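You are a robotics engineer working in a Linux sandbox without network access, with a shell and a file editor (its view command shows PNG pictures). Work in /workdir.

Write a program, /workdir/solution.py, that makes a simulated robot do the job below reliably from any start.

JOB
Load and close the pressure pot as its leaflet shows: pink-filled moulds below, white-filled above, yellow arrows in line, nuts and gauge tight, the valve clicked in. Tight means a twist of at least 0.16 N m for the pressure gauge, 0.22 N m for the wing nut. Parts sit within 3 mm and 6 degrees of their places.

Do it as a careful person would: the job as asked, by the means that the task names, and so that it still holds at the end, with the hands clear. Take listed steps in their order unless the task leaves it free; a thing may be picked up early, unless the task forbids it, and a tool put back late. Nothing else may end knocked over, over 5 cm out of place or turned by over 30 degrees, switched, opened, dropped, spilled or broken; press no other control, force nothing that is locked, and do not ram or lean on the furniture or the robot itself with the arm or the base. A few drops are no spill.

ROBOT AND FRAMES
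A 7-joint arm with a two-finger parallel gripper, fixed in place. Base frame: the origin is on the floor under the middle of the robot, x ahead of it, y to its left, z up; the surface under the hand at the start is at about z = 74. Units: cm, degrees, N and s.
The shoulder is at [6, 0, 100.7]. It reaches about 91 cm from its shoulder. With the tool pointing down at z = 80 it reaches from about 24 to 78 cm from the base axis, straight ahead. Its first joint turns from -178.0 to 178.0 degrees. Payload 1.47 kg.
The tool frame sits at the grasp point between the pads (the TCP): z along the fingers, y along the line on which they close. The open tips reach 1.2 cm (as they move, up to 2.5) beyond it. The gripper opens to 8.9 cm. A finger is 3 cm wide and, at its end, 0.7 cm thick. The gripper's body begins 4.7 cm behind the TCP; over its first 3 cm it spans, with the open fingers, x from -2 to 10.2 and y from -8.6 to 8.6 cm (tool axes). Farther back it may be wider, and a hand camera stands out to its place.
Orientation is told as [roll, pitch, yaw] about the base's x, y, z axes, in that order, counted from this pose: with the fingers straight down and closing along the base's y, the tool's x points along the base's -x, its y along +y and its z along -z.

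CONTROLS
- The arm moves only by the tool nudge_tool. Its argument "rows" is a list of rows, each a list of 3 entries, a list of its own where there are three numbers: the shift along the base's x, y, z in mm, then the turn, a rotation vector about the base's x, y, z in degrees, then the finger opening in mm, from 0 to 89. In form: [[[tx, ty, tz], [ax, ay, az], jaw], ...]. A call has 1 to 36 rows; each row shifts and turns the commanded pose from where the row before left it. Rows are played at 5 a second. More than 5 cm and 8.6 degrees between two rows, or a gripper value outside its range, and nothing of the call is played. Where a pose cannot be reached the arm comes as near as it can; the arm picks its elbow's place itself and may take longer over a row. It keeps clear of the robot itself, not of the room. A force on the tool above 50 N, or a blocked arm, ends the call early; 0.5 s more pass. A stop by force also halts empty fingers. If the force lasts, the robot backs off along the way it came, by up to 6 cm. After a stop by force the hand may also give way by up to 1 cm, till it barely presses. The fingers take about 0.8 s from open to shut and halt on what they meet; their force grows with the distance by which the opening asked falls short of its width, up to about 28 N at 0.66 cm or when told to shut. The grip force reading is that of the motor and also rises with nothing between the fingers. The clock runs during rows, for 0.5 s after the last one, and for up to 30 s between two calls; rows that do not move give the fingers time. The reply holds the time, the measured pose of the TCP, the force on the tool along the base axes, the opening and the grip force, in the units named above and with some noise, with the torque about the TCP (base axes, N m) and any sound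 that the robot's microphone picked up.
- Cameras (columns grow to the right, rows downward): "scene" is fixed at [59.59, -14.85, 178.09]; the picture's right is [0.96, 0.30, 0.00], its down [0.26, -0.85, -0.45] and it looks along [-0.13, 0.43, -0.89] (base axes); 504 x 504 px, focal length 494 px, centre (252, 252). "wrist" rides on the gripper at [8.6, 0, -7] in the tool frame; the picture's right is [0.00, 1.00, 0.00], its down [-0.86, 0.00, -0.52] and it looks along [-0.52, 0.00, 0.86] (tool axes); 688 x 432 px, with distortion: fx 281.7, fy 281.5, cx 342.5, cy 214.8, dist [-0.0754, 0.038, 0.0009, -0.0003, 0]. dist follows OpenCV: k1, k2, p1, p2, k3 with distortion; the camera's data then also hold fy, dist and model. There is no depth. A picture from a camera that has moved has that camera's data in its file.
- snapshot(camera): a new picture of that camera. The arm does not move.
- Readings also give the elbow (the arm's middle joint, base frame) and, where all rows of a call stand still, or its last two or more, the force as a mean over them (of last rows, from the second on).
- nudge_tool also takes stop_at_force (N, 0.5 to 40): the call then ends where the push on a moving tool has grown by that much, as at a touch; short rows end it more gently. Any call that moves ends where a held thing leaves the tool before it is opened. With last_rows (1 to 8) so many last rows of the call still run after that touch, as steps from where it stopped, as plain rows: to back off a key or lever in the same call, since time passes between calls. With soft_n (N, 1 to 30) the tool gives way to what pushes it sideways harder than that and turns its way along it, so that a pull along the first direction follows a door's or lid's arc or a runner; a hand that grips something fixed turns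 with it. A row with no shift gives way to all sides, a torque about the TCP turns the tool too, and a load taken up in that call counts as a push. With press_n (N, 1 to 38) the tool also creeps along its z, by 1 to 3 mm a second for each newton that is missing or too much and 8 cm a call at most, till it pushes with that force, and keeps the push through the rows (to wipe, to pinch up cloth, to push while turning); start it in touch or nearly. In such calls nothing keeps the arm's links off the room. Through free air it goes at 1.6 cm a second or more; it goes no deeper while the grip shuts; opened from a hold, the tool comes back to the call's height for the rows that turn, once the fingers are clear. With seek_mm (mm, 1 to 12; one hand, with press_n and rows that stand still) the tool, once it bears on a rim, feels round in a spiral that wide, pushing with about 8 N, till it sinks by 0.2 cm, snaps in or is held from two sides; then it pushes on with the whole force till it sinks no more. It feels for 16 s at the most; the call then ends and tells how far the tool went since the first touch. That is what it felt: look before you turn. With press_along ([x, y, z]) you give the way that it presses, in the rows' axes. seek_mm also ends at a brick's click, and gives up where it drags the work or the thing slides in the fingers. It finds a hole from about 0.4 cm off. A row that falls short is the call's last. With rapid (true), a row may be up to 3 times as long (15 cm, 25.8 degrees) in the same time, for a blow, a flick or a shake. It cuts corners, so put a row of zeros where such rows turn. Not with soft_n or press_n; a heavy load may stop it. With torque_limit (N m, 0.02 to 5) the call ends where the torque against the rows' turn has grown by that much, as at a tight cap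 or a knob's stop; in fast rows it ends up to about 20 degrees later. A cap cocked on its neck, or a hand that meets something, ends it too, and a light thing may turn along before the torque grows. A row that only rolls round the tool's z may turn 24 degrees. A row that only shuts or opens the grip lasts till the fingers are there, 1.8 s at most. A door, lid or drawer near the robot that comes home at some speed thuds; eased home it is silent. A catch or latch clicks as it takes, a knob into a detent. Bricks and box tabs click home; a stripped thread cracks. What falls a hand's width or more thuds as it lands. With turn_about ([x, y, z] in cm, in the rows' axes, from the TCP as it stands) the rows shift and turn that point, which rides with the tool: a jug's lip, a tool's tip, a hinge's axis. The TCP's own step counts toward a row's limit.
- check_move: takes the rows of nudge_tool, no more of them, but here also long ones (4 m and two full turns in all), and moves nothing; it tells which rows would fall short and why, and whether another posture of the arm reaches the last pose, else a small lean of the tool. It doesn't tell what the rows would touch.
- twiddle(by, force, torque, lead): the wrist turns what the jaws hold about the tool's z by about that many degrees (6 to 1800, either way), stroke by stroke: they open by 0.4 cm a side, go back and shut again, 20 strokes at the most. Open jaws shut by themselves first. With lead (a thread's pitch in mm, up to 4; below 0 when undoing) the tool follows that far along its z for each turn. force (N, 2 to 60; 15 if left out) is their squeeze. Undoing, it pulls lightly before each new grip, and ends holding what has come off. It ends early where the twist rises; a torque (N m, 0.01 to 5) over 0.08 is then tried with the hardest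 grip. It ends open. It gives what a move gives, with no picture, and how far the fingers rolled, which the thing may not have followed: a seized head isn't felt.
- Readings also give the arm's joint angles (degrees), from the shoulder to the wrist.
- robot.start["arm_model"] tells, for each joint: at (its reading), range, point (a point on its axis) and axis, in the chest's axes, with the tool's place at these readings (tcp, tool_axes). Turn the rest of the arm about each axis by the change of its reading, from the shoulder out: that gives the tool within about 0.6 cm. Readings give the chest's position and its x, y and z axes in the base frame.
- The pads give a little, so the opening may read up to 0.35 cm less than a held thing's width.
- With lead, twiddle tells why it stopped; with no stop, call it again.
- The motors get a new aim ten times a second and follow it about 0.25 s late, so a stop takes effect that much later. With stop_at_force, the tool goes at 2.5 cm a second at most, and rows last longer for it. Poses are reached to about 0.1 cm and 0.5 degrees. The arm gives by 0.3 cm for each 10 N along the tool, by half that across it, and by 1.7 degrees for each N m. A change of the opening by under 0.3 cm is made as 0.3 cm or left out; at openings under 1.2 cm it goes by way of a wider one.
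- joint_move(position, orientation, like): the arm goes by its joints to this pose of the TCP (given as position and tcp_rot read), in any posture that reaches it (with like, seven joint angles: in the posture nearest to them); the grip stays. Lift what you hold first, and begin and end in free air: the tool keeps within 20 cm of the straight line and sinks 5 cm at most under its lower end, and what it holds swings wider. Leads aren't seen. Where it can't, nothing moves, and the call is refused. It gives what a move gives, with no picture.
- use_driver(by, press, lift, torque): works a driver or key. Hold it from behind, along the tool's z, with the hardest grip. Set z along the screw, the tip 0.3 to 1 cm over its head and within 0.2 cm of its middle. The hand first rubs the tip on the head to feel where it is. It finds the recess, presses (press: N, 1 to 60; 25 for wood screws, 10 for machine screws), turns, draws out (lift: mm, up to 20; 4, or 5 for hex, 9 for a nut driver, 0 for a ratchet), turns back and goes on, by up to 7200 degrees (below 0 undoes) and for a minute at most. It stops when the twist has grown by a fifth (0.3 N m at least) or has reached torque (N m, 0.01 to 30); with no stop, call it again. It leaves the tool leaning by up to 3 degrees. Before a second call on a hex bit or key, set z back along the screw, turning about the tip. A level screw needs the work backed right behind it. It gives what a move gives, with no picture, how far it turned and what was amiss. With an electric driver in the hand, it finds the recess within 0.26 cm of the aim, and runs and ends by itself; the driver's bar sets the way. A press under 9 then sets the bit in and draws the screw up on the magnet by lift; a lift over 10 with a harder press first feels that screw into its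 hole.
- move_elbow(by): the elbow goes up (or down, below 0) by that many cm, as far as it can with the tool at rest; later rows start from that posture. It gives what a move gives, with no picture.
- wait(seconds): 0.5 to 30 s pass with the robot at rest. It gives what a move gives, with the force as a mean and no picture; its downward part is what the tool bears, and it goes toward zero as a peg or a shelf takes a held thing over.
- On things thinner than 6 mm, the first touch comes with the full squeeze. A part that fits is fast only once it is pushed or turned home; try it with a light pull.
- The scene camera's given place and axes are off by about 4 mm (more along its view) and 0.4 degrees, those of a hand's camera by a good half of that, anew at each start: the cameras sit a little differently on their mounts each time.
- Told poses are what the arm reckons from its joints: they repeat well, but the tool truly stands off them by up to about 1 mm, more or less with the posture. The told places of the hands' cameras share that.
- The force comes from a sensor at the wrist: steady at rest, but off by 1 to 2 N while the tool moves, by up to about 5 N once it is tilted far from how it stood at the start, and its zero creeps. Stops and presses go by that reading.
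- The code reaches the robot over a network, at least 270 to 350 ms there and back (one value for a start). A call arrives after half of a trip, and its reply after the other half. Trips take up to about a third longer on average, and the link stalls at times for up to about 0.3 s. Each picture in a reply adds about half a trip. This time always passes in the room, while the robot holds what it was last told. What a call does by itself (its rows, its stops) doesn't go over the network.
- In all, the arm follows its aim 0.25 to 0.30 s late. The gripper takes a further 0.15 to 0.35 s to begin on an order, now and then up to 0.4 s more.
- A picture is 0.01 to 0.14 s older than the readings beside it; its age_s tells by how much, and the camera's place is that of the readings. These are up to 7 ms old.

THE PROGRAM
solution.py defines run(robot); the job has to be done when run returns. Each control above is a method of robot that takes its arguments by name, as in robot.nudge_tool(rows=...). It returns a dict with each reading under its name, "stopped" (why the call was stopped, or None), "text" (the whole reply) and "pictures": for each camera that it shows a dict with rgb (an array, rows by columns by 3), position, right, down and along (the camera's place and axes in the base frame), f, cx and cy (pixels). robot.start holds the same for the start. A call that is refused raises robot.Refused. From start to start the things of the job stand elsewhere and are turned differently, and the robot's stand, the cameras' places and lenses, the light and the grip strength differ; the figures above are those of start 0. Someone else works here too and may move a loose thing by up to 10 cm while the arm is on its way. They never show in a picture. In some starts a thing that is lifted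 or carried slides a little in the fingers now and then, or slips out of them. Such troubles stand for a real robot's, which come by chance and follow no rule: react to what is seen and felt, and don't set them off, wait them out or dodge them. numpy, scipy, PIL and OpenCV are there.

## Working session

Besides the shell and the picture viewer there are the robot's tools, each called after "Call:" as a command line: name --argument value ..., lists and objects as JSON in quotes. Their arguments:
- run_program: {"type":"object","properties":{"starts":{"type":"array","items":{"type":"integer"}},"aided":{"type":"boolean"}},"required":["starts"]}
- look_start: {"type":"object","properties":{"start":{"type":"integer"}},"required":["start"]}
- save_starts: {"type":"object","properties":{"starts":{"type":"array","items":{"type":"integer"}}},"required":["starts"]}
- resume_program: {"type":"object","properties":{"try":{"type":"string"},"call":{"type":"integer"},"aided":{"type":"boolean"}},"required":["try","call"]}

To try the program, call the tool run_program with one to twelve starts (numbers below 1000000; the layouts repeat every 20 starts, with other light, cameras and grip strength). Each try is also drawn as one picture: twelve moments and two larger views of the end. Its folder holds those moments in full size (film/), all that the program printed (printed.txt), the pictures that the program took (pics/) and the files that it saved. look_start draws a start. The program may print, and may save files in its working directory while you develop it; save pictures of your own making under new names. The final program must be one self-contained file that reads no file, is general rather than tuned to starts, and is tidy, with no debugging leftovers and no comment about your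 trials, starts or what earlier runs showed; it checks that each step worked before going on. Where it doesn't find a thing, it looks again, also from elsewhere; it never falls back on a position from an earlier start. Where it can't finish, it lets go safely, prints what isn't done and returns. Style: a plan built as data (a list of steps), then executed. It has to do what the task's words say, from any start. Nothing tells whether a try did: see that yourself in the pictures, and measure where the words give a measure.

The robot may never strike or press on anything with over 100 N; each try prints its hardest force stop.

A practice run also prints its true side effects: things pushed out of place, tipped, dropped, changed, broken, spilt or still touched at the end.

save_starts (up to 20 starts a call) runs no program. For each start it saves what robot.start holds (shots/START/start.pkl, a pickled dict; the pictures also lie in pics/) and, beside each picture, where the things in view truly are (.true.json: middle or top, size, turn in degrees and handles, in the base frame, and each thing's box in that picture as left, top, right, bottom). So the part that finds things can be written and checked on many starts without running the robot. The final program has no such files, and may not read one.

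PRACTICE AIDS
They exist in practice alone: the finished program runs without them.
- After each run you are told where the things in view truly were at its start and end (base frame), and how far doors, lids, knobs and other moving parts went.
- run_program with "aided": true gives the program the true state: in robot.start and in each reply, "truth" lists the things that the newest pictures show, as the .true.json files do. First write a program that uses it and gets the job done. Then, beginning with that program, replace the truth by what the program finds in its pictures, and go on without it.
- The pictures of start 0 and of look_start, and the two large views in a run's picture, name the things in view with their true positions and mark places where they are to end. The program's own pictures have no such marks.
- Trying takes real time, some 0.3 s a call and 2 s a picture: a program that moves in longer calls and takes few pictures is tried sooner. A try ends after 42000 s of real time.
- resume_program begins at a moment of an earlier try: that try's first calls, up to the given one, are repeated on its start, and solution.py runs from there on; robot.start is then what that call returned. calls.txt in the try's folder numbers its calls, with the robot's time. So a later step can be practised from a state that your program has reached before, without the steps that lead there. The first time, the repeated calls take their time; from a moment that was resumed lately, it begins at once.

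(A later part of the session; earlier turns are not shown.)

```bash
cd /workdir && cat src/8_scene.py src/9_hand.py
```

```text
# ---------------------------------------------------------------- keeping track of things

INVENTORY = ((BASE, 1), (LEAFLET, 1), (LID, 1), (SHELF, 1), (SEAL, 1), (BARREL, 1), (MOULD, 4), (GAUGE, 1), (VALVE, 1),
             (NUT, 4), (BLOCK, 1))
WORK_AREA = (-25, -60), (105, 100)
IN_BLOCK = 0.9


def same_lie(one, other):
    """Whether two poses differ by little but a roll about their z axis."""
    return apart(one, other) < 0.4 and angle_between(one[:3, 2], other[:3, 2]) < 8


class Scene:
    """Where things are, and the looking that keeps this true. `hints` are places where a missing kind of thing may be."""

    def __init__(self, arm, mover):
        self.arm, self.mover, self.eye, self.table, self.hints = arm, mover, None, None, {}
        self.things = [Thing(kind) for kind, count in INVENTORY for _ in range(count)]
        self.base = self.things[0]
        self.base.seat = BASE_SEAT

    def known(self, *left_out):
        return [thing for thing in self.things if thing.pose is not None and thing not in left_out]

    def loose(self, kind):
        return [thing for thing in self.things if thing.kind is kind and not thing.seat]

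    def pot(self):
        return [thing for thing in self.things if thing.seat]

    def occupant(self, seat):
        return next((thing for thing in self.things if thing.seat is seat), None)

    def seat_pose(self, seat):
        """Where a seat is, also while its support is still missing."""
        support = self.occupant(seat.support)
        return (support.pose if support else self.seat_pose(seat.support)) @ seat.place

    def relief(self, *left_out):
        return Relief(self.known(*left_out))

    def view(self):
        return View(self.arm.picture(), self.eye, self.arm.width)

    def look(self, target, distance, slant=0, side=0):
        """Takes the empty hand to where its camera sees the target."""
        relief = self.relief()
        self.mover.travel(self.mover.viewpoint(target, distance, relief, slant, side), relief, opening=WIDE_OPEN)
        return self.view()

    def overview(self, reach=51, bearing=0):
        """Pictures of the whole table, from an arc high over it."""
        pictures = []
        for angle in np.arange(-30, 96, 25) + bearing:
            pose = (shift(*self.mover.chain.shoulder[:2]) @ turn(Z, angle) @ shift(reach, 0, TABLE + 32)
                    @ turn(Z, 180) @ turn(Y, 31) @ HAND_DOWN)
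            self.mover.travel(pose, self.relief(), opening=WIDE_OPEN)
            pictures.append(self.arm.picture())
        self.eye = self.eye or Eye(pictures)
        return [View(picture, self.eye, WIDE_OPEN) for picture in pictures]

    def search_table(self, wanted):
        """Finds the wanted things anywhere on the table, looking again from elsewhere if need be."""
        for reach, bearing in ((51, 0), (60, 12), (42, -12)):
            wanted = self.find(wanted, self.overview(reach, bearing), *WORK_AREA, 0.4)
            if not wanted:
                break
        return wanted

    def taken(self, candidate, others):
        """Whether another thing is known to be where the candidate would be."""
        return any(length(carry(other.pose, other.kind.rough_skin)[:, :2] - candidate.middle[:2]).min() < 0.7
                   for other in others if {candidate.kind, other.kind} != {GAUGE, BLOCK})

    def settle(self, kind, pose, views):
        """Fits a thing that rests on the table, or a gauge that may stand in the drilled block."""
        floors = (0, IN_BLOCK) if kind is GAUGE and pose[2, 2] > 0.9 else (0,)
        fits = [fit_resting(kind, raised(pose, floor), views, reaches=(5, 3, 2, 2)) for floor in floors]
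        return max(fits, key=lambda fit: fit.support)

    def find(self, wanted, views, low, high, cell):
        """Looks for the wanted things in a part of the table, and gives those that are not there."""
        missing = list(wanted)
        for kind, count in INVENTORY:
            if not any(thing.kind is kind for thing in missing) or kind is LEAFLET and self.base in missing:
                continue
            yaws = heading(self.base.middle - self.mover.chain.shoulder) + np.arange(-60, 61, 3) if kind is LEAFLET else None
            top, candidates = TopMap(views, low, high, cell), []
            for rest in range(len(kind.rests)):
                for score, pose in top.search(kind, rest, count + 2, yaws=yaws):
                    if score > 0.15:
                        fit = self.settle(kind, pose, views)
                        candidates.append((score * fit.support * min(fit.samples / 60, 1), Thing(kind, fit.pose)))
            candidates.sort(key=lambda pair: -pair[0])
            for worth, candidate in candidates:
                seekers = [thing for thing in missing if thing.kind is kind]
                if seekers and worth > (0.44 if kind is NUT else 0.22) and not self.taken(candidate, self.known(*missing)):
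                    thing = min(seekers, key=lambda t: 0 if t.pose is None else length(t.middle - candidate.middle))
                    self.adopt(thing, candidate.pose, views)
                    missing.remove(thing)
            same = [thing for thing in self.known(*missing) if thing.kind is kind]
            self.hints[kind] = [candidate.middle for _, candidate in candidates if not self.taken(candidate, same)][:3]
        return missing

    def adopt(self, thing, pose, views):
        """Notes where a thing was found, and for a mould that shows its filling, the colour of that."""
        if thing.kind is MOULD and pose[2, 2] > 0.9:
            fills = carry(pose, np.vstack([np.c_[circle(0.6, 0, y), np.full(24, 1.6)] for y in FILLS]))
            before = thing.pinkness if thing.pose is not None and apart(thing.pose, pose) < 1 else 0.0
            thing.pinkness = max([before] + [view.share('pink', fills) or 0 for view in views])
        thing.pose, thing.fallen = pose, False

    def survey(self):
        """Finds all things, and the part of the table that they span."""
        missing = [thing for thing in self.search_table(self.things) if thing.kind is not BLOCK]
        if missing:
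            raise Trouble('could not find: ' + ', '.join(thing.kind.name for thing in missing))
        points = np.vstack([carry(thing.pose, thing.kind.rough_skin) for thing in self.known()])
        self.table = cv2.convexHull(points[points[:, 2] < TABLE + 2, :2].astype(np.float32))

    def calibrate(self):
        """Measures the base from several sides, and with it how the camera sits on the hand."""
        views = [self.look(place_of(self.base.pose) + 2 * Z, distance, slant, side) for slant, side, distance in
                 ((0, 0, 27), (30, -90, 27), (30, 90, 27), (-15, 45, 25), (30, 0, 24))]
        fit = fit_edges(BASE, self.base.pose, views, reaches=(8, 6, 4, 2.5, 2, 2), calibrate=True)
        if fit.support < 0.7 or apart(fit.pose, self.base.pose) > 1.2:
            self.eye.mount = np.eye(4)
            raise Trouble('could not measure the base')
        self.base.pose = fit.pose

    def gone(self, thing, view):
        """Whether the view shows that a thing is no longer where it was."""
        view = view.without(other for other in self.known(thing) if other.middle[2] > thing.middle[2] + 0.3)
        if view.share('table', thing.middle[None]) is None:
            return False
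        fit = fit_resting(thing.kind, thing.pose, [view], 0.5, reaches=(6, 3, 2))
        return fit.samples > 30 and fit.support < 0.25

    def locate(self, thing):
        """Measures a loose thing from close by, and makes sure of its neighbours. Searches if it has moved."""
        over_pot = not thing.seat and length((thing.middle - self.base.middle)[:2]) < 10
        if (over_pot or thing.fallen) and self.search_round(thing, thing.middle) and thing.fallen:
            return
        for side in (0, 60, -60, 30):
            expected = thing.middle
            view = self.look(expected, 16 + 0.9 * thing.kind.radius, abs(side) / 4, side)
            near = [other for other in self.known(thing) if length(other.middle - expected) < 14 + other.kind.radius]
            moved = [other for other in near if not other.seat and other.kind is not LEAFLET and self.gone(other, view)]
            span = 12 + thing.kind.radius
            missing = self.find([thing] + moved, [view], expected - span, expected + span, 0.2)
            if missing:
                missing = self.search_table(missing)
                if thing in missing:
                    break
            elif length(thing.middle - expected) < 3:
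                return
        places = [] if thing.seat else [thing.middle, self.base.middle] + self.hints.get(thing.kind, [])
        if not any(self.search_round(thing, place) for place in places):
            raise Trouble(f'could not find the {thing.kind.name}')

    def search_round(self, thing, middle):
        """Looks for a loose thing near a place, however it lies: on the table, on the pot or askew on other things."""
        kind, floors = thing.kind, [0]
        if length((middle - self.base.middle)[:2]) < 22:
            floors += [PLATE_TOP, DISC_TOP] + [self.occupant(seat).pose[2, 3] + top - TABLE for seat, top in
                                               ((SHELF_SEAT, SHELF_TOP), (LID_SEAT, LID_TOP)) if self.occupant(seat)]
        alike = [other for other in self.known(thing) if other.kind in (kind, LEAFLET) or (kind, other.kind) == (NUT, GAUGE)]
        views = [self.look(middle, 22 + kind.radius, slant, side).without(alike) for slant, side in ((0, 0), (28, -70), (28, 70))]
        top = TopMap(views, middle - 14, middle + 14, 0.2)
        level = [fit_resting(kind, pose, views) for floor in floors for rest in range(len(kind.lies))
                 for score, pose in top.search(kind, rest, 2, floor) if score > 0.15]
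        fits = level + [fit_edges(kind, pose, views, FREE, None, (10, 7, 4, 2.5, 2))
                        for pose in [thing.pose, *search_askew(kind, views, middle, 14)]]
        poses, relief = np.array([fit.pose for fit in fits]), self.relief(thing)
        colours = colour_match(kind, poses @ shift(*kind.middle), views, [colour_layers(kind, view, 0.5) for view in views])
        skins = carry(poses, kind.rough_skin)
        afloat = (relief.margin(skins) > 0.5) & (skins[..., 2].min(1) > TABLE + 0.7)
        worths = np.array([fit.support * min(fit.samples / 100, 1) for fit in fits]) + np.minimum(colours, 1.1) / 2 - afloat
        worths[len(level):] -= 0.08
        best = worths.argmax()
        if kind is NUT:
            best = max([index for index, fit in enumerate(level) if fit.support > 0.45 and same_lie(fit.pose, fits[best].pose)]
                       or [best], key=lambda index: worths[index])
        if worths.max() < 0.6 or fits[best].support < 0.45:
            return False
        found = Thing(kind, fits[best].pose if kind.period else unrolled(fits[best].pose))
        sunk = relief.height(found.middle[None]) - found.lowest
        self.adopt(thing, raised(found.pose, sunk if 0 < sunk < 0.35 else 0), views)
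        thing.fallen = best >= len(level) or not thing.at_rest
        return True

    def uncovered(self, thing, views):
        """The views without what stands higher than a thing."""
        higher = [other for other in self.known(thing) if other.kind is not LEAFLET and other.pose[2, 3] > thing.pose[2, 3] + 0.3]
        return [view.without(higher) for view in views]

    def move_pot(self, part, pose):
        """Notes a new pose of one part of the pot; after more than a slight change the others go along."""
        change, skin = pose @ inverse(part.pose), carry(part.pose, part.kind.rough_skin)
        for thing in self.pot() if length(carry(change, skin) - skin).max() > 0.3 else [part]:
            thing.pose = change @ thing.pose

    def track_pot(self, seat, views):
        """Brings the pose of the part in a seat up to date. False if the views don't show it there."""
        part = self.occupant(seat)
        fit = fit_resting(part.kind, part.pose, self.uncovered(part, views), 0.25)
        if fit.support > 0.45:
            self.move_pot(part, fit.pose)
        return fit.support > 0.27 or fit.samples < 40

    def find_pot(self):
        """Makes sure of where the pot stands, by its lid or else by its base, and searches if it has moved."""
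        part = self.occupant(LID_SEAT) or self.base
        for _ in range(3):
            views = [self.look(place_of(part.pose), 30, 20, side) for side in (-60, 60)]
            if self.track_pot(part.seat, views):
                return
            middle, views = place_of(part.pose), [view.without(self.known(*self.pot())) for view in views]
            pose = TopMap(views, middle - 24, middle + 24, 0.3).search(part.kind, 0, floor=middle[2] - TABLE)[0][1]
            self.move_pot(part, fit_resting(part.kind, pose, views).pose)
        raise Trouble('could not find the pot')

    def inspect(self, thing, support=None):
        """Measures a part on the pot from two sides, and with it the part in the seat `support`."""
        views = [self.look(thing.middle, 17 + thing.kind.radius, 25, side) for side in (-60, 60)]
        if support and not self.track_pot(support, views):
            raise Trouble('the pot has moved')
        return fit_edges(MOULD_IN_TRAY if thing.kind is MOULD else thing.kind, thing.pose, self.uncovered(thing, views), FREE)


# ---------------------------------------------------------------- handling parts

HELD_FIRMLY = (0.05, 0.02, 0.02, 0.5, 1.5, 0.5)
HELD_LOOSELY = (0.12, 0.03, 0.12, 1.0, 6.0, 1.0)


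class Hand:
    """Picks parts up, carries them and puts them down. `hold` is the held part's pose in the tool's axes."""

    def __init__(self, scene, planner):
        self.scene, self.planner, self.arm, self.mover = scene, planner, scene.arm, scene.mover
        self.thing = self.grip = self.hold = self.first_hold = self.origin = None
        self.slid, self.doubted = False, np.eye(4)

    def headroom(self, thing, tool, opening):
        """How far the tool has to draw back from a pose for the fingertips to pass over the thing."""
        top = np.max(carry(thing.pose, thing.kind.rough_skin) @ thing.way_in)
        return top + 1.0 - np.min(carry(tool, hand_skin(opening)) @ thing.way_in)

    def pick(self, thing, grip):
        """Takes hold of the thing. False if it is no longer there when the hand arrives."""
        arm, scene = self.arm, self.scene
        height = self.headroom(thing, thing.pose @ grip.pose, grip.opening)
        self.mover.travel(raised(thing.pose @ grip.pose, height, thing.way_in), scene.relief(), opening=grip.opening)
        fit = fit_resting(thing.kind, thing.pose, scene.uncovered(thing, [scene.view()]), 0.3)
        if fit.support > 0.55 and not thing.fallen:
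            thing.pose = fit.pose
        elif fit.samples > 20 and fit.support < 0.35 and apart(self.doubted, thing.pose) > 0.5:
            self.doubted = thing.pose
            return False
        tool = thing.pose @ grip.pose
        if not self.reach_down(thing, grip, height) or not self.close_on(grip):
            self.planner.shunned.append(tool)
            raise Trouble(f'the fingers did not get hold of the {thing.kind.name}')
        self.thing, self.grip, self.origin, self.slid = thing, grip, thing.pose, False
        self.hold = self.first_hold = inverse(raised(tool, arm.pose[2, 3] - tool[2, 3])) @ thing.pose
        return True

    def reach_down(self, thing, grip, height):
        """Lowers the open fingers to a grip, feeling for the floor if it is close. False if something is in the way."""
        arm, tool, way = self.arm, thing.pose @ grip.pose, thing.way_in
        opened, closed = (carry(tool, hand_skin(opening))[:, 2].min() - thing.lowest
                          for opening in (grip.opening, grip.width or 2.0))
        feel = closed < 0.2
        arm.close_in(raised(tool, height - 0.7, way))
        arm.close_in(raised(tool, -opened - 0.25 if feel else 0), 0.15 if feel else 0.3, stop_at_force=3 if feel else 6)
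        if place_of(arm.pose - tool) @ way > 0.3:
            return False
        return arm.go(raised(arm.aim, opened - closed + 0.03)) if feel else True

    def close_on(self, grip):
        """Shuts the jaws. True if they then stand as wide as the part should make them."""
        self.arm.set_jaw(grip.squeeze)
        self.arm.rest()
        return max(0.3, grip.width - 0.6) < self.arm.width < (grip.width or WIDE_OPEN) + 0.5

    def check_grip(self):
        thing = self.thing
        thing.pose = self.arm.pose @ self.hold
        if self.arm.lost_hold or self.arm.width < max(self.grip.squeeze + 0.12, self.grip.width - 0.7, 0.3):
            under = self.scene.relief(thing).height(carry(thing.pose, thing.kind.rough_skin))
            thing.pose, thing.fallen, self.thing = raised(thing.pose, min(under - thing.lowest, 0)), True, None
            raise Trouble(f'the {thing.kind.name} slipped out')

    def held_fast(self, height=2.0):
        """Lifts the part straight up, and tells whether something keeps it down."""
        low, force = self.arm.pose[2, 3], 4 if self.thing.kind.small else 15
        while not self.arm.go(raised(self.arm.aim, low + height - self.arm.pose[2, 3]), 0.4, stop_at_force=force):
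            self.check_grip()
            if self.arm.pose[2, 3] < low + 0.2 or force > 8:
                return True
            force += 5
        self.check_grip()
        return False

    def sight(self):
        """Measures how the part sits in the fingers, where it may have slid down, and gives the view."""
        self.check_grip()
        view, tool, thing = self.scene.view(), self.arm.pose, self.thing
        pads, expected = tool @ shift(z=tip_reach(self.arm.width) - 0.6), tool @ self.first_hold
        firm = slid = fit_edges(thing.kind, expected, [view], HELD_FIRMLY, pads, (5, 3, 2))
        if firm.support < 0.5:
            slid = max((fit_edges(thing.kind, raised(expected, -drop), [view], HELD_LOOSELY, raised(pads, -drop))
                        for drop in np.arange(0, 1.1, 0.25)), key=lambda fit: fit.support)
        if slid.support > max(firm.support + 0.2, 0.5):
            self.hold = self.first_hold = inverse(tool) @ slid.pose
            self.slid = True
        elif firm.support > 0.45:
            self.hold = inverse(tool) @ firm.pose
        thing.pose = tool @ self.hold
        return view

    def bring(self, pose):
        """Carries the part to a pose."""
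        self.mover.travel(pose @ inverse(self.hold), self.scene.relief(self.thing), load=carry(self.hold, self.thing.kind.rough_skin))

    def lower(self, pose, clear, beyond):
        """Lowers the part till it touches, between `clear` over the pose and `beyond` under it. Gives how high it stands."""
        self.arm.close_in(raised(pose, clear) @ inverse(self.hold), 0.3, stop_at_force=4)
        if not self.arm.stopped:
            self.arm.close_in(raised(pose, -beyond) @ inverse(self.hold), 0.15, stop_at_force=4)
        self.check_grip()
        return self.thing.pose[2, 3] - pose[2, 3]

    def let_go(self):
        thing, self.thing = self.thing, None
        self.arm.set_jaw(self.grip.opening)
        height = max(1.0, self.headroom(thing, self.arm.pose, self.grip.opening))
        self.arm.go(raised(self.arm.aim, height, thing.way_in), 1.0)

    def set_down(self, pose):
        """Puts the part on the table."""
        self.bring(raised(pose, 1.5))
        self.lower(pose, 0.7, 0.8)
        self.thing.fallen = not Thing(self.thing.kind, pose).at_rest
        self.let_go()

    def put_back(self):
        """Returns a held part to where it was taken from. Failing that, it is let go where it has a support."""
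        if not self.thing:
            return
        self.check_grip()
        try:
            if not self.held_fast():
                return self.set_down(self.origin)
        except Trouble:
            if not self.thing:
                raise
            self.lower(raised(self.thing.pose, TABLE - self.thing.lowest), 0.3, 0.8)
        self.let_go()

    def get_clear(self):
        """Frees the empty hand from whatever it touches."""
        if not self.thing:
            if self.arm.width > self.arm.jaw + 0.3:
                self.arm.set_jaw(self.arm.width + 1)
            self.arm.go(raised(self.arm.aim, 3.0), 1.0)

    def fit_in(self, pose, seat):
        """Puts the part into a seat, lining the two up in the camera's picture.

        A part with a thread is let go only once the thread holds it against a light pull.
        """
        in_seat = inverse(self.scene.seat_pose(seat)) @ pose
        self.sight()
        self.bring(raised(pose, seat.depth + 0.9))
        for retry in range(4):
            pose = self.line_up(seat, in_seat)
            height = self.lower(pose, seat.depth + 0.3, 0.45)
            went_in = height < (0.05 if seat.kind.thread else 0.21) and not self.slid and not retry or self.feel_in(pose)
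            if went_in and not seat.kind.thread or self.held_fast(pose[2, 3] + seat.depth + 0.9 - self.thing.pose[2, 3]):
                return self.let_go()
        raise Trouble(f'the {seat.kind.name} does not go into its place')

    def line_up(self, seat, in_seat):
        """Brings the part right over its seat, and gives the pose in which it is to end."""
        for _ in range(3):
            if not self.scene.track_pot(seat.support, [self.sight()]):
                raise Trouble('the pot has moved')
            pose = self.scene.seat_pose(seat) @ in_seat
            hover = raised(pose, seat.depth + 0.9)
            if apart(hover, self.thing.pose) < 0.25:
                break
            self.arm.close_in(hover @ inverse(self.hold), 0.5, stop_at_force=6)
        return pose

    def feel_in(self, pose):
        """Feels round for the way in. True if the part has gone in."""
        self.arm.follow([self.arm.aim] * 5, press_n=8, seek_mm=3, press_along=[0, 0, -1])
        self.check_grip()
        height = self.thing.pose[2, 3] - pose[2, 3]
        return height < 0.27 if 'sank' in (self.arm.stopped or '') else height < 0.17 and not self.thing.kind.small
```

```bash
cd /workdir && cat src/a_fasten.py src/b_job.py
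```

```text
# ---------------------------------------------------------------- fastening

Wrench = namedtuple('Wrench', 'tool_at first last opening squeeze width slack give')
"""A way to turn a part: the tool's pose by angle, the free arc, the jaws' openings,
the angle by which the part always lags, and the angle by which it lags more under load."""

BACK_OFF = shift(z=-3.2)


class Fastener:
    """Turns the nuts and the gauge and presses the valve home. Angles count clockwise, the way that tightens."""

    def __init__(self, scene, planner):
        self.scene, self.planner, self.arm, self.mover = scene, planner, scene.arm, scene.mover

    def free_arc(self, tool_at, opening, thing):
        """The first and last angle of the longest arc on which the tool's poses are in reach and clear."""
        angles = np.arange(0, 360, 10.0)
        margin, joints, _ = self.mover.rate(tool_at(angles), hand_skin(opening), self.scene.relief(thing))
        spare = self.mover.chain.solve(tool_at(angles) @ BACK_OFF)[1]
        order = np.roll(np.arange(36), -joints[:, 6].argmin())
        free = np.r_[False, ((margin >= 0) & (spare > 4) & (np.abs(joints[:, 6]) < 155))[order], False]
        starts, ends = np.flatnonzero(np.diff(free)).reshape(-1, 2).T
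        if not len(starts):
            return 0.0, 0.0
        best = (ends - starts).argmax()
        return angles[order[starts[best]]], angles[order[starts[best]]] + 10.0 * (ends - starts - 1)[best]

    def fork(self, nut):
        """The fingers as a loose fork round a nut's wings, leaning as little as the reach allows."""
        centre = place_of(raised(self.scene.seat_pose(nut.seat), 0.6))
        across = unit(np.cross(centre - self.mover.chain.shoulder, Z))
        for lean in range(0, 25, 3):
            def tool_at(angles):
                return shift(*centre) @ turn(across, lean) @ turn(-Z, angles) @ HAND_DOWN @ shift(z=0.8 - tip_reach(2.2))
            first, last = self.free_arc(tool_at, 5.0, nut)
            if last - first >= 220:
                return Wrench(tool_at, first, (first + last + 220) / 2, 5.0, 2.2, 2.2, 29, 0)
        raise Trouble('a wing nut is out of reach')

    def pliers(self, nut):
        """The fingers shut on a nut's boss. Under load they slip till they bear on the wings."""
        return self.fork(nut)._replace(squeeze=0.0, width=1.65, slack=0, give=21)

    def clamp(self, gauge):
        """The fingers shut on the gauge's head, tilted as little as the reach allows."""
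        axis = shift(*place_of(raised(self.scene.seat_pose(gauge.seat), -min(gauge.turned / 3600, 0.3))))
        for tilt in (0, 10, 20, 30):
            grip = pinches((0, 0, 2.9), 4.12, 5.2, (0,), (tilt,), 0.9)[0]

            def tool_at(angles):
                return axis @ turn(-Z, angles) @ grip.pose
            first, last = self.free_arc(tool_at, grip.opening, gauge)
            if last - first >= 140 - 3 * tilt:
                return Wrench(tool_at, first, last, grip.opening, 0.0, grip.width, 0, 0)
        raise Trouble('the gauge is out of reach')

    def sight_nut(self, nut):
        """Measures from above how a nut's wings stand and how far down it is. False if it doesn't show on its stud."""
        view = self.scene.view()
        if not self.scene.track_pot(LID_SEAT, [view]):
            raise Trouble('the pot has moved')
        starts = [nut.pose @ turn(Z, yaw) @ shift(z=rise) for yaw, rise in zip(*grid(range(0, 180, 20), (0, 0.4)))]
        fit = max((fit_edges(NUT, start, [view], (0.05, 0.05, 0.2, 0, 0, 10), None, (6, 3, 2)) for start in starts),
                  key=lambda fit: fit.support)
        if fit.support > 0.5:
            nut.pose = shift(*place_of(self.scene.seat_pose(nut.seat))[:2], fit.pose[2, 3]) @ turn(Z, heading(fit.pose[:3, 0]))
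        return fit.support > 0.5

    def first_angle(self, thing, wrench):
        """Where a stroke begins. On a nut the pads have to stand along the wings."""
        latest = wrench.last - 44
        return latest - (latest + heading(thing.pose[:3, 0])) % 180 if thing.kind is NUT else wrench.first

    def approach(self, thing, wrench):
        """Sets the open fingers round the part, and gives their angle."""
        arm, angle = self.arm, self.first_angle(thing, wrench)
        self.mover.travel(wrench.tool_at(angle) @ BACK_OFF, self.scene.relief(), opening=wrench.opening)
        if thing.kind is NUT and self.sight_nut(thing):
            angle = self.sweep(lambda angles: wrench.tool_at(angles) @ BACK_OFF, angle, self.first_angle(thing, wrench), 21)
        arm.close_in(wrench.tool_at(angle) @ shift(z=-2.5))
        if not arm.close_in(wrench.tool_at(angle), 0.4, stop_at_force=8):
            raise Trouble(f'the fingers met something beside the {thing.kind.name}')
        return angle

    def twist(self, thing):
        """The torque that the tool meets about a part's axis."""
        return (self.arm.torque + np.cross(place_of(self.arm.pose - thing.pose) / 100, self.arm.force))[2]

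    def sweep(self, tool_at, start, end, step, **options):
        """Turns the tool from one angle toward another, and gives the angle that it came to."""
        rolls_only = angle_between(tool_at(0.0)[:3, 2], tool_at(90.0)[:3, 2]) < 0.01
        count = int(abs(end - start) / min(step, 21 if rolls_only else 7)) + 1
        if self.arm.follow(tool_at(np.linspace(start, end, count + 1)[1:]), **options):
            return end
        if 'torque' not in self.arm.stopped and 'left the tool' not in self.arm.stopped:
            raise Trouble(self.arm.stopped)
        angles = np.linspace(start, end, 600)
        return angles[length(rotation_vector(tool_at(angles) @ inverse(self.arm.pose))).argmin()]

    def stroke(self, tool_at, angle, end, step, twist, meter):
        """Turns toward the end angle, creeping once there is resistance. Gives the angle and the twist there."""
        readings, level, creeps = [0.0, 0.0], 0.0, 0
        while angle < end and level < twist:
            if creeps > 0 or level > 0.08:
                angle, creeps = self.sweep(tool_at, angle, angle + 1.5, 3), creeps - 1
            else:
                angle, creeps = self.sweep(tool_at, angle, end, step, torque_limit=0.12), 18
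            readings.append(meter())
            level = max(np.mean(readings[-3:]), readings[-1] - 0.18)
        return angle, level

    def screw(self, thing, wrench, until, twist):
        """Turns a part, stroke by stroke, till it has gone `until` degrees in all. True if it meets the twist first."""
        arm, thread = self.arm, thing.kind.thread
        angle = self.approach(thing, wrench)
        offset = place_of(arm.aim - wrench.tool_at(angle))
        while True:
            start, idle = angle, self.twist(thing)
            sinking = thread.pitch / 360 * (thing.kind is GAUGE and thing.turned < 1100)

            def tool_at(angles):
                return shift(*offset) @ shift(z=-sinking * (angles - start)) @ wrench.tool_at(angles)

            arm.set_jaw(wrench.squeeze)
            if abs(arm.width - wrench.width) > 0.5:
                raise Trouble(f'the fingers did not close properly on the {thing.kind.name}')
            goal = min(until, thread.free) if thing.turned < thread.free - 5 else until
            end = min(wrench.last, start + wrench.slack + goal - thing.turned)
            angle, level = self.stroke(tool_at, start, end, 21 if goal <= thread.free else 3, twist,
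                                       lambda: self.twist(thing) - idle)
            went = max(angle - start - wrench.slack - wrench.give * (level > 0.1), 0)
            thing.turned += went
            thing.pose = thing.pose @ turn(-Z, went) @ shift(z=-thread.pitch * went / 360)
            arm.set_jaw(wrench.opening)
            if level >= twist or thing.turned > until - 5 - wrench.give:
                arm.go(arm.aim @ BACK_OFF, 1.0)
                return level >= twist
            offset = offset - Z * sinking * went
            angle = self.sweep(lambda angles: shift(*offset) @ wrench.tool_at(angles), angle, self.first_angle(thing, wrench), 21)

    def press_valve(self, valve, seen):
        """Sets the shut fingertips on the valve's cap where it was seen, draws it upright and presses it home."""
        cap = shift(z=VALVE_HEIGHT)
        home = self.scene.seat_pose(VALVE_HOME) @ cap
        tool = self.planner.fingertips_on(home, self.scene.relief(valve))
        self.mover.touch(shift(*place_of(seen @ cap - home)) @ tool, self.scene.relief())
        self.arm.push_down(raised(tool, -0.4), 40)
        self.arm.go(raised(self.arm.aim, 2.5), 1.0)


# ---------------------------------------------------------------- the job

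class Job:
    """The actions that the plan's steps name. Each raises Trouble unless it has seen or felt that it worked."""

    def __init__(self, robot):
        self.arm = Arm(robot)
        self.mover = Mover(self.arm)
        self.scene = Scene(self.arm, self.mover)
        self.planner = Planner(self.mover)
        self.hand = Hand(self.scene, self.planner)
        self.fastener = Fastener(self.scene, self.planner)

    def survey(self):
        self.scene.survey()

    def calibrate(self):
        """Feels the floor of a tray to set the arm's heights right, and then measures the base."""
        scene = self.scene
        scene.locate(scene.base)
        tool = self.planner.fingertips_on(scene.base.pose @ shift(-TRAY_X, 0, TRAY_FLOOR), scene.relief())
        excess = self.mover.touch(tool, scene.relief())
        if not self.arm.stopped or abs(excess) > 0.55:
            raise Trouble('the base is not felt where it was seen')
        self.arm.correct_height(excess)
        scene.calibrate()

    def choose(self, seat):
        """The loose part that is to go into a seat: one that has fallen, else the nearest."""
        loose = self.scene.loose(seat.kind)
        for thing in loose:
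            if not any(other.pink == seat.pink for other in loose):
                self.scene.locate(thing)
        fitting = [thing for thing in loose if thing.pink == seat.pink]
        if not fitting:
            raise Trouble('no mould with the right filling is to be seen')
        return min(fitting, key=lambda thing: (not thing.fallen, apart(thing.pose, self.scene.seat_pose(seat))))

    def install(self, seat):
        """Brings a part to its seat, by way of the table where it needs a new grip."""
        scene, hand, thing = self.scene, self.hand, self.choose(seat)
        for _ in range(10):
            scene.locate(thing)
            if thing.pink != seat.pink:
                thing = self.choose(seat)
                continue
            if thing.kind is BARREL:
                ends = [Thing(BARREL, pose) for pose in (thing.pose, thing.pose @ BARREL_OVERTURNED)]
                thing.pose = min(ends, key=lambda end: self.access(end, scene.known(thing)).min()).pose
            blocker = self.blocker(thing)
            if blocker:
                self.move_aside(blocker)
                continue
            seats = scene.seat_pose(seat) @ turn(Z, np.arange(0, 360, seat.period or 15))
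            move = self.planner.next_carry(thing, seats, scene.relief(thing), scene.table)
            if not hand.pick(thing, move.grip):
                continue
            if hand.held_fast():
                hand.let_go()
                return self.confirm(thing, seat)
            if move.final:
                hand.fit_in(move.goal, seat)
                return self.confirm(thing, seat)
            hand.set_down(move.goal)
        raise Trouble(f'the {seat.kind.name} does not come to lie so that it can be fitted')

    def confirm(self, thing, seat):
        """Makes sure that a part sits in its seat, and gives the part. A thread has shown that by holding it there."""
        fit = Fit(thing.pose, 1.0, 0) if thing.kind.thread else self.scene.inspect(thing, seat.support)
        place = self.scene.seat_pose(seat)
        yaw = heading((inverse(place) @ fit.pose)[:3, 0])
        twisted = wrapped(yaw, seat.period) if seat.period else 0
        seated = Thing(thing.kind, place @ turn(Z, yaw - twisted))
        thing.pose = fit.pose
        off, lean = thing.middle - seated.middle, angle_between(fit.pose[:3, 2], Z)
        snug = (fit.support > 0.4 and length(off[:2]) < 0.3 + np.radians(lean) * thing.kind.middle[2] and off[2] < 0.22
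                and abs(twisted) < 5 and lean < seat.lean)
        if not (length(off) < 1.2 if thing.kind.thread else snug):
            raise Trouble(f'the {thing.kind.name} does not sit in its place')
        thing.pose, thing.seat = seated.pose, seat
        return thing

    def access(self, thing, others):
        """The costs of a thing's grips where it lies among the others."""
        return self.planner.grip_costs(thing.kind.grips, thing.pose[None], Relief(others))[0]

    def blocker(self, thing):
        """A loose part that leaves the hand no way to a thing, if there is one."""
        scene = self.scene
        if np.isinf(self.access(thing, scene.known(thing)).min()):
            loose = [other for other in scene.known(thing) if other.kind.grips and not other.seat]
            for other in sorted(loose, key=lambda other: length(other.middle - thing.middle) - other.kind.radius)[:4]:
                if self.access(thing, scene.known(thing, other)).min() < np.inf:
                    return other
        return None

    def move_aside(self, thing):
        self.scene.locate(thing)
        move = self.planner.relocation(thing, self.scene.relief(thing), self.scene.table)
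        if self.hand.pick(thing, move.grip):
            self.hand.set_down(move.goal)

    def make_room(self, seats):
        """Moves small parts away that would be hard to get at once these seats are taken."""
        scene = self.scene
        coming = [Thing(seat.kind, scene.seat_pose(seat)) for seat in seats]
        for thing in 2 * (scene.loose(NUT) + scene.loose(VALVE) + scene.loose(GAUGE)):
            now, later = self.access(thing, scene.known(thing)), self.access(thing, scene.known(thing) + coming)
            if later.min() > 2.5 and np.isfinite(later).sum() < np.isfinite(now).sum():
                self.move_aside(thing)

    def run_down(self, seat):
        """Spins a nut down its stud till it is nearly on the lid."""
        nut, thread = self.scene.occupant(seat) or self.install(seat), NUT.thread
        self.fastener.screw(nut, self.fastener.fork(nut), thread.free, 0.1)
        if not self.fastener.sight_nut(nut) and self.scene.inspect(nut).support < 0.4:
            nut.seat, nut.turned = None, 0.0
            raise Trouble('the wing nut has come off its stud')
        turns = (self.scene.seat_pose(seat)[2, 3] - nut.pose[2, 3]) / thread.pitch
        if 360 * turns < thread.free / 2:
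            nut.turned = 360 * max(turns, 0)
            raise Trouble('the wing nut does not run down its stud')

    def tighten(self, seats, twist):
        """Turns the nuts crosswise, half a turn at a time, till each has met the twist."""
        nuts, fastener = [self.scene.occupant(seat) for seat in seats], self.fastener
        while nuts:
            if max(nut.turned for nut in nuts) > NUT.thread.most:
                raise Trouble('a wing nut turns without getting tight')
            nuts = [nut for nut in nuts if not fastener.screw(nut, fastener.pliers(nut), nut.turned + 180, twist)]

    def click_valve(self):
        """Presses the valve, and makes sure that it has sunk into its catch."""
        valve = self.scene.occupant(VALVE_PORT)
        self.fastener.press_valve(valve, self.scene.inspect(valve, LID_SEAT).pose)
        self.confirm(valve, VALVE_HOME)

    def tighten_gauge(self, twist):
        gauge = self.scene.occupant(GAUGE_PORT)
        if not self.fastener.screw(gauge, self.fastener.clamp(gauge), GAUGE.thread.most, twist):
            raise Trouble('the gauge turns without getting tight')

    def withdraw(self):
        self.scene.look(place_of(self.scene.base.pose) + 12 * Z, 32, 30)

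    def recovery(self):
        """What is done after trouble, before the step is tried anew."""
        return [self.hand.put_back, self.hand.get_clear] + [self.scene.find_pot] * (self.scene.table is not None)


Step = namedtuple('Step', 'text action arguments', defaults=[()])

PLAN = [
    Step('find the parts', Job.survey),
    Step('measure the base', Job.calibrate),
    *[Step('put a pink-filled mould on the base', Job.install, [seat]) for seat in LOWER_TRAYS],
    Step('stand the shelf over them', Job.install, [SHELF_SEAT]),
    *[Step('put a white-filled mould on the shelf', Job.install, [seat]) for seat in UPPER_TRAYS],
    Step('make room round the pot', Job.make_room, [[BARREL_SEAT, LID_SEAT, *NUT_SEATS]]),
    Step('put the barrel on', Job.install, [BARREL_SEAT]),
    Step('put the seal on the barrel', Job.install, [SEAL_SEAT]),
    Step('put the lid on with the arrows in line', Job.install, [LID_SEAT]),
    *[step for seat in NUT_SEATS for step in (Step('put a wing nut on its stud', Job.install, [seat]),
                                              Step('run the wing nut down', Job.run_down, [seat]))],
    Step('snug the wing nuts up crosswise', Job.tighten, [NUT_SEATS, 0.15]),
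    Step('tighten the wing nuts crosswise', Job.tighten, [NUT_SEATS, 0.33]),
    Step('go over the wing nuts once more', Job.tighten, [NUT_SEATS, 0.33]),
    Step('put the valve in its port', Job.install, [VALVE_PORT]),
    Step('press the valve till it clicks', Job.click_valve),
    Step('put the gauge in its port', Job.install, [GAUGE_PORT]),
    Step('screw the gauge tight', Job.tighten_gauge, [0.25]),
    Step('take the hand away', Job.withdraw),
]
ATTEMPTS = 8


def attempt(robot, action, *arguments):
    """Runs an action. Gives what went wrong, if anything did."""
    try:
        action(*arguments)
    except (Trouble, robot.Refused) as trouble:
        return str(trouble)


def perform(robot, job, step):
    """Does one step, anew after trouble. Gives the last trouble if it could not be done."""
    for _ in range(ATTEMPTS):
        trouble = attempt(robot, step.action, job, *step.arguments)
        if trouble is None:
            return None
        for action in job.recovery():
            attempt(robot, action)
    return trouble


def run(robot):
    job = Job(robot)
    for number, step in enumerate(PLAN):
        trouble = perform(robot, job, step)
        if trouble:
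            print(f'Stopped: {trouble}. Not done:', '; '.join(left.text for left in PLAN[number:]))
            return
    print('The pressure pot is loaded and closed.')
```

```bash
cd /workdir && for s in 8 9 10 11; do echo == $s; grep -n "^STEP\|TROUBLE\|X DROPPED" runs/032_start$s/log.txt | cut -c1-140 | head -70; done | head -170; cat dev/shim.py
```

```text
== 8
1:STEP 0 find the parts call 0 t0 cpu1 mb100
10:STEP 1 measure the base call 12 t15 cpu21 mb249
29:STEP 2 tumble call 31 t74 cpu24 mb249
52:!! TROUBLE the gauge slipped out
53:X DROPPED
54:STEP 3 tumble call 48 t108 cpu25 mb249
132:!! TROUBLE the gauge slipped out
133:X DROPPED
134:STEP 4 tumble call 94 t211 cpu31 mb249
216:!! TROUBLE the gauge slipped out
217:X DROPPED
218:STEP 5 tumble call 136 t303 cpu36 mb249
269:!! TROUBLE the gauge slipped out
313:!! TROUBLE there is no way to take hold of the gauge
354:!! TROUBLE there is no way to take hold of the gauge
== 9
1:STEP 0 find the parts call 0 t0 cpu0 mb100
10:STEP 1 measure the base call 12 t17 cpu21 mb250
29:STEP 2 tumble call 31 t75 cpu24 mb250
52:!! TROUBLE the gauge slipped out
53:X DROPPED
54:STEP 3 tumble call 48 t110 cpu25 mb250
185:!! TROUBLE the gauge slipped out
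186:X DROPPED
187:STEP 4 tumble call 118 t261 cpu36 mb256
320:!! TROUBLE the gauge slipped out
321:X DROPPED
322:STEP 5 tumble call 188 t413 cpu46 mb256
452:!! TROUBLE the gauge slipped out
453:X DROPPED
454:STEP 6 tumble call 257 t564 cpu55 mb256
584:!! TROUBLE the gauge slipped out
585:X DROPPED
586:STEP 7 tumble call 327 t719 cpu65 mb256
== 10
1:STEP 0 find the parts call 0 t0 cpu1 mb101
10:STEP 1 measure the base call 12 t16 cpu21 mb249
29:STEP 2 tumble call 31 t76 cpu24 mb249
52:!! TROUBLE the gauge slipped out
53:X DROPPED
54:STEP 3 tumble call 48 t112 cpu26 mb249
133:!! TROUBLE the gauge slipped out
134:X DROPPED
135:STEP 4 tumble call 94 t208 cpu31 mb249
212:!! TROUBLE the gauge slipped out
213:X DROPPED
214:STEP 5 tumble call 138 t304 cpu36 mb249
345:!! TROUBLE the gauge slipped out
346:X DROPPED
347:STEP 6 tumble call 210 t461 cpu47 mb249
477:!! TROUBLE the gauge slipped out
478:X DROPPED
479:STEP 7 tumble call 279 t613 cpu56 mb249
== 11
1:STEP 0 find the parts call 0 t0 cpu0 mb100
10:STEP 1 measure the base call 12 t16 cpu21 mb251
29:STEP 2 tumble call 31 t76 cpu24 mb251
53:!! TROUBLE the gauge slipped out
54:X DROPPED
55:STEP 3 tumble call 48 t109 cpu26 mb251
131:!! TROUBLE the gauge slipped out
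132:X DROPPED
133:STEP 4 tumble call 92 t200 cpu31 mb251
264:!! TROUBLE the gauge slipped out
265:X DROPPED
266:STEP 5 tumble call 162 t348 cpu41 mb265
391:!! TROUBLE stopped in row 6: the held thing left the tool; the commanded pose is now the measured one
393:!! TROUBLE the gauge slipped out
526:!! TROUBLE the gauge slipped out
527:X DROPPED
528:STEP 6 tumble call 300 t638 cpu60 mb265
603:!! TROUBLE the gauge slipped out
604:X DROPPED
605:STEP 7 tumble call 343 t729 cpu65 mb265
632:!! TROUBLE the valve slipped out
633:X DROPPED
634:STEP 8 tumble call 364 t774 cpu66 mb265
680:!! TROUBLE the valve slipped out
681:X DROPPED
682:STEP 9 tumble call 390 t824 cpu69 mb265
813:!! TROUBLE the valve slipped out
814:X DROPPED
815:STEP 10 tumble call 466 t993 cpu77 mb270
897:!! TROUBLE the valve slipped out
898:X DROPPED
899:STEP 11 tumble call 517 t1103 cpu81 mb270
983:!! TROUBLE the valve slipped out
984:X DROPPED


# ================= dev shim
import pickle, time, traceback, sys
_L=open('log.txt','w'); _M=dict(pics={},fits=[],states={},calls={}); _S=dict(n=CALL0,t=0,truth=[],job=None,depth=0,troubles=[])
_KINDS={k.name:k for k in globals().values() if isinstance(k,Kind)}
_SEATS=[BASE_SEAT,*LOWER_TRAYS,SHELF_SEAT,*UPPER_TRAYS,BARREL_SEAT,SEAL_SEAT,LID_SEAT,*NUT_SEATS,VALVE_PORT,GAUGE_PORT,VALVE_HOME]
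def _f(a,d=2): return '('+' '.join('%.*f'%(d,x) for x in np.ravel(a))+')'
def _log(*a): print(*a,file=_L); _L.flush()
class _Proxy:
    def __init__(s,robot): s.r=robot; s.Refused=robot.Refused; s.start=dict(robot.start)
    def __getattr__(s,name):
        def call(**k):
            try: o=getattr(s.r,name)(**k)
            except s.r.Refused as e: _log('   REFUSED',name,str(e)[:300]); raise
            _S['n']+=1; n=_S['n']; _S['t']=o.get('t',_S['t'])
            if name=='snapshot':
                p=o['pictures'][k['camera']]; p['n']=n; _S['truth']=o.get('truth',[]); a=_S['job'].arm
                _M['pics'][n]=dict({x:y for x,y in p.items() if x!='rgb'},truth=_S['truth'],tool=a.pose,w=a.width,position=p['position']-a.excess*Z)
            else:
                _M['calls'][n]=(name,k,{x:y for x,y in o.items() if x not in('pictures','truth')})
                ex={x:y for x,y in k.items() if x not in('rows','position','orientation','like','press_along')}
                r=k.get('rows'); tx=[l for l in o['text'].split('\n') if any(w in l for w in('heard','left the','sank','felt','short'))]
                _log('   c%d %.0fs'%(n,_S['t']),name[:5],*(['%dr'%len(r),_f(np.sum([x[0] for x in r],0),1),'%.0f°'%length(np.sum([x[1] for x in r],0)),'j%.0f'%r[-1][2]] if r else []),ex or '','>',_f(o['position']),'F'+_f(o['ft_force'],1),'Tz%.2f'%o['ft_torque'][2],'w%.2f'%o['grip_width'],str(o['stopped'] or '')[:70],' | '.join(tx)[:250])
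            return o
        return call
def _err(kind,pose):
    c=[true_thing(t) for t in _S['truth'] if t['name'] in KIND_OF and KIND_OF[t['name']].name==kind.name]
    if not c: return None
    m=Thing(kind,pose).middle; o=min(c,key=lambda o:length(o.middle-m))
    return np.r_[m-o.middle,wrapped(heading(pose[:3,0])-heading(o.pose[:3,0]),kind.period) if kind.period else 0]
def _hook(fn):
  def w(kind,pose,views,*a,**k):
    f=fn(kind,pose,views,*a,**k); who=sys._getframe(1).f_code.co_name
    
    if who not in('<listcomp>','<genexpr>','settle','fit_resting'):
        e=_err(kind,f.pose); d=f.pose@inverse(pose); job=_S['job']
        _M['fits'].append(dict(who=who,kind=kind.name,pose=pose,pics=[v.picture['n'] for v in views],args=a,fit=tuple(f),err=e,mount=views[0].eye.mount,things=_things(job),step=_S.get('step')))
        if who!='gone' or f.support<.3: _log('  fit#%d'%(len(_M['fits'])-1),who,kind.name,[v.picture['n'] for v in views],'s%.2f n%d'%(f.support,f.samples),'d'+_f(Thing(kind,f.pose).middle-Thing(kind,pose).middle),_f(rotation_vector(d),1),'' if e is None else 'err'+_f(e))
    return f
  return w
fit_edges=_hook(fit_edges); fit_resting=_hook(fit_resting)
def _things(job): return [(t.kind.name,t.pose,None if t.seat is None else _SEATS.index(t.seat),t.pinkness) for t in job.scene.things]
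def _trace(cls,name,show=lambda a,r:''):
    fn=getattr(cls,name)
    def w(*a,**k):
        _log(' >',name,*[x.kind.name for x in a if hasattr(x,'kind')]); r=fn(*a,**k); s=show(a,r)
        if s: _log(' =',name,s)
        return r
    setattr(cls,name,w)
def _tilt(p): return '%.0f'%angle_between(p[:3,2],-Z)
_trace(Scene,'locate',lambda a,r:_f(a[1].middle)+' pink%.2f err'%a[1].pinkness+_f(_err(a[1].kind,a[1].pose) if _err(a[1].kind,a[1].pose) is not None else []))
_trace(Scene,'search_table',lambda a,r:'missing '+str([t.kind.name for t in r]))
for _n in('next_carry','relocation'): _trace(Planner,_n,lambda a,r:'cost%.1f w%.1f final%d tilt %s>%s'%(r.cost,r.grip.width,r.final,_tilt(a[1].pose@r.grip.pose),_tilt(r.goal@r.grip.pose)))
for _n in('set_down','fit_in','let_go'): _trace(Hand,_n)
_sg=Hand.sight
def _sg2(s):
    b=s.first_hold; v=_sg(s)
    if s.first_hold is not b: _log('  SLID',_f(place_of(s.first_hold-b)),'err',_f(_err(s.thing.kind,s.thing.pose) if _err(s.thing.kind,s.thing.pose) is not None else []))
    return v
Hand.sight=_sg2
_trace(Hand,'pick',lambda a,r:'' if r else '!! MOVED')
_trace(Mover,'touch',lambda a,r:'%.3f tilt %s'%(r,_tilt(a[1]))); _trace(Hand,'lower',lambda a,r:'%.2f'%r); _trace(Hand,'feel_in',lambda a,r:'%s %.2f'%(r,a[0].thing.pose[2,3]-a[1][2,3]))
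for _n in('screw','press_valve'): _trace(Fastener,_n,lambda a,r:'%s %.0f'%(r,a[1].turned))
_trace(Fastener,'stroke',lambda a,r:'%.0f° T%.2f'%(r[0]-a[2],r[1]))
def _tn(t):
    c=[x for x in _S['truth'] if KIND_OF.get(x['name']) and KIND_OF[x['name']].name==t.kind.name]
    if not c: return ''
    x=min(c,key=lambda x:length(np.array(x['centre'])-t.middle)); return ' true %s yaw%.0f tilt%.0f'%(_f(x['centre'],1),x['yaw'],x['tilt'])
_trace(Fastener,'sight_nut',lambda a,r:'%s z%.2f yaw%.0f err'%(r,a[1].middle[2],heading(a[1].pose[:3,0]))+_f(_err(NUT,a[1].pose) if _err(NUT,a[1].pose) is not None else [])+_tn(a[1]))
_trace(Fastener,'fork',lambda a,r:'lean %s arc %.0f..%.0f'%(_tilt(r.tool_at(0.)),r.first,r.last)); _trace(Fastener,'clamp',lambda a,r:'tilt %s arc %.0f..%.0f'%(_tilt(r.tool_at(0.)),r.first,r.last))
_trace(Scene,'inspect',lambda a,r:'s%.2f tilt%.1f'%(r.support,angle_between(r.pose[:3,2],Z))); _trace(Scene,'find_pot'); _trace(Scene,'search_round',lambda a,r:'%s %s tilt%.0f fallen%d'%(r,_f(a[1].middle),angle_between(a[1].pose[:3,2],Z),a[1].fallen)+_tn(a[1]))
_trace(Job,'confirm',lambda a,r:'off'+_f(Thing(r.kind,_M['fits'][-1]['fit'][0]).middle-r.middle))
_trace(Hand,'put_back'); _trace(Hand,'held_fast',lambda a,r:'FAST' if r else '')
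_sr=Scene.search_round
def _sr2(s,thing,middle):
    n=_S['n']; pre=_things(_S['job']); r=_sr(s,thing,middle); _M.setdefault('rounds',[]).append(dict(i=s.things.index(thing),middle=middle,things=pre,pics=[k for k in _M['pics'] if k>n],found=r,pose=thing.pose)); return r
Scene.search_round=_sr2
_init=Trouble.__init__
def _ti(s,*a): _init(s,*a); _log('!! TROUBLE',*a); _S['troubles'].append('%d:%s'%(_S.get('step',-1),str(a[0])[:60]))
Trouble.__init__=_ti
_perform=perform
def perform(robot,job,step):
    i=[k for k,s in enumerate(PLAN) if s is step][0]; _S['step']=i; _S['job']=job; sc=job.scene
    if STATE and i<STATE['step']: return None
    if STATE and i==STATE['step']:
        for t,(k,p,s,pk) in zip(sc.things,STATE['things']): t.pose,t.seat,t.pinkness=None if p is None else np.array(p),None if s is None else _SEATS[s],pk
        sc.eye=Eye.__new__(Eye); sc.eye.__dict__.update({k:np.array(v,np.float32 if k=='table_rgb' else float) for k,v in STATE['eye'].items()}); sc.table=np.array(STATE['table'],np.float32); job.arm.aim=np.array(STATE['aim']); job.arm.jaw=STATE['jaw']; job.arm.excess=STATE.get('excess',0.); job.arm.pose=raised(job.arm.pose,-job.arm.excess); [setattr(sc.things[int(k)],'turned',v) for k,v in STATE['turned'].items()]
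    if sc.eye: _M['states'][i]=dict(step=i,call=_S['n'],things=_things(job),eye=dict(sc.eye.__dict__),table=sc.table,aim=job.arm.aim,jaw=job.arm.jaw,excess=job.arm.excess,turned={k:t.turned for k,t in enumerate(sc.things)},start=_S['start'])
    if i>LAST: return 'dev stop'
    _log('STEP',i,step.text,'call',_S['n'],'t%.0f cpu%.0f mb%d'%(_S['t'],time.process_time(),__import__('resource').getrusage(0).ru_maxrss>>10))
    return _perform(robot,job,step)
_run=run
def run(robot):
    p=_Proxy(robot); keys=('arm_model','chest position','chest axes')
    if STATE: p.start.update(STATE['start'])
    _S['start']={k:p.start[k] for k in keys}
    import io,contextlib; out=io.StringIO()
    try:
        with contextlib.redirect_stdout(out): _run(p)
    except Exception: _log(traceback.format_exc()); print(traceback.format_exc()[-600:])
    finally:
        if _S['job'] and _S['job'].scene.eye: _M['eye']=dict(_S['job'].scene.eye.__dict__); _M['end']=_things(_S['job'])
        pickle.dump(_M,open('meta.pkl','wb')); _log(out.getvalue()); print(out.getvalue()[:70].strip(),_S['troubles'][:14])
```

```bash
cd /workdir && sed -n 262,356p runs/032_start8/log.txt | grep -v "^   c" | grep -v "search_round gauge \[" | cut -c1-170; echo; sed -n 682,814p runs/032_start11/log.txt | grep -v "^   c" | grep -v "fit#" | cut -c1-150
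```

```text
 > held_fast
!! TROUBLE the gauge slipped out
 > put_back
 > find_pot
  fit#81 track_pot base [160, 162] s0.99 n1160 d(0.01 0.01 0.00) (0.0 0.0 0.0) err(-0.05 -0.12 0.00 -0.31)
 > locate gauge
 > search_round gauge
 = search_round True (63.61 35.72 75.52) tilt173 fallen1 true (63.6 35.8 75.8) yaw-168 tilt180
 = locate (63.61 35.72 75.52) pink0.00 err(0.01 -0.08 -0.28 0.00)
 > next_carry gauge
 > relocation gauge
!! TROUBLE there is no way to take hold of the gauge
 > put_back
 > find_pot
  fit#107 track_pot base [171, 173] s0.99 n1160 d(-0.01 -0.02 0.00) (0.0 0.0 -0.0) err(-0.06 -0.14 0.00 -0.34)
 > locate gauge
 > search_round gauge
 = search_round True (63.63 35.69 75.51) tilt172 fallen1 true (63.6 35.8 75.8) yaw-168 tilt180
 = locate (63.63 35.69 75.51) pink0.00 err(0.03 -0.11 -0.29 0.00)
 > next_carry gauge
 > relocation gauge
!! TROUBLE there is no way to take hold of the gauge
 > put_back

STEP 9 tumble call 390 t824 cpu69 mb265
 > locate valve
 > search_round valve
 = search_round True (11.47 56.22 75.94) tilt179 fallen1
 = locate (11.47 56.22 75.94) pink0.00 err()
 > next_carry valve
 > relocation valve
 = relocation cost4.5 w0.0 final0 tilt 0>55
 = next_carry cost4.5 w0.0 final0 tilt 0>55
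 > pick valve
 > held_fast
 > set_down
 > lower
 = lower -0.29
 > let_go
 > locate valve
 > search_round valve
 = search_round True (59.52 3.22 75.10) tilt90 fallen0 true (59.6 3.3 75.1) yaw102 tilt91
 = locate (59.51 3.20 75.10) pink0.00 err(-0.09 -0.10 0.00 0.00)
 > next_carry valve
 = next_carry cost10.2 w2.2 final0 tilt 0>0
 > pick valve
 > held_fast
 > set_down
 > lower
 = lower -0.00
 > let_go
 > locate valve
 = locate (62.84 5.67 75.10) pink0.00 err(-0.06 -0.13 0.00 0.00)
 > next_carry valve
 = next_carry cost6.9 w2.2 final1 tilt 52>38
 > pick valve
 > held_fast
!! TROUBLE the valve slipped out
X DROPPED
```

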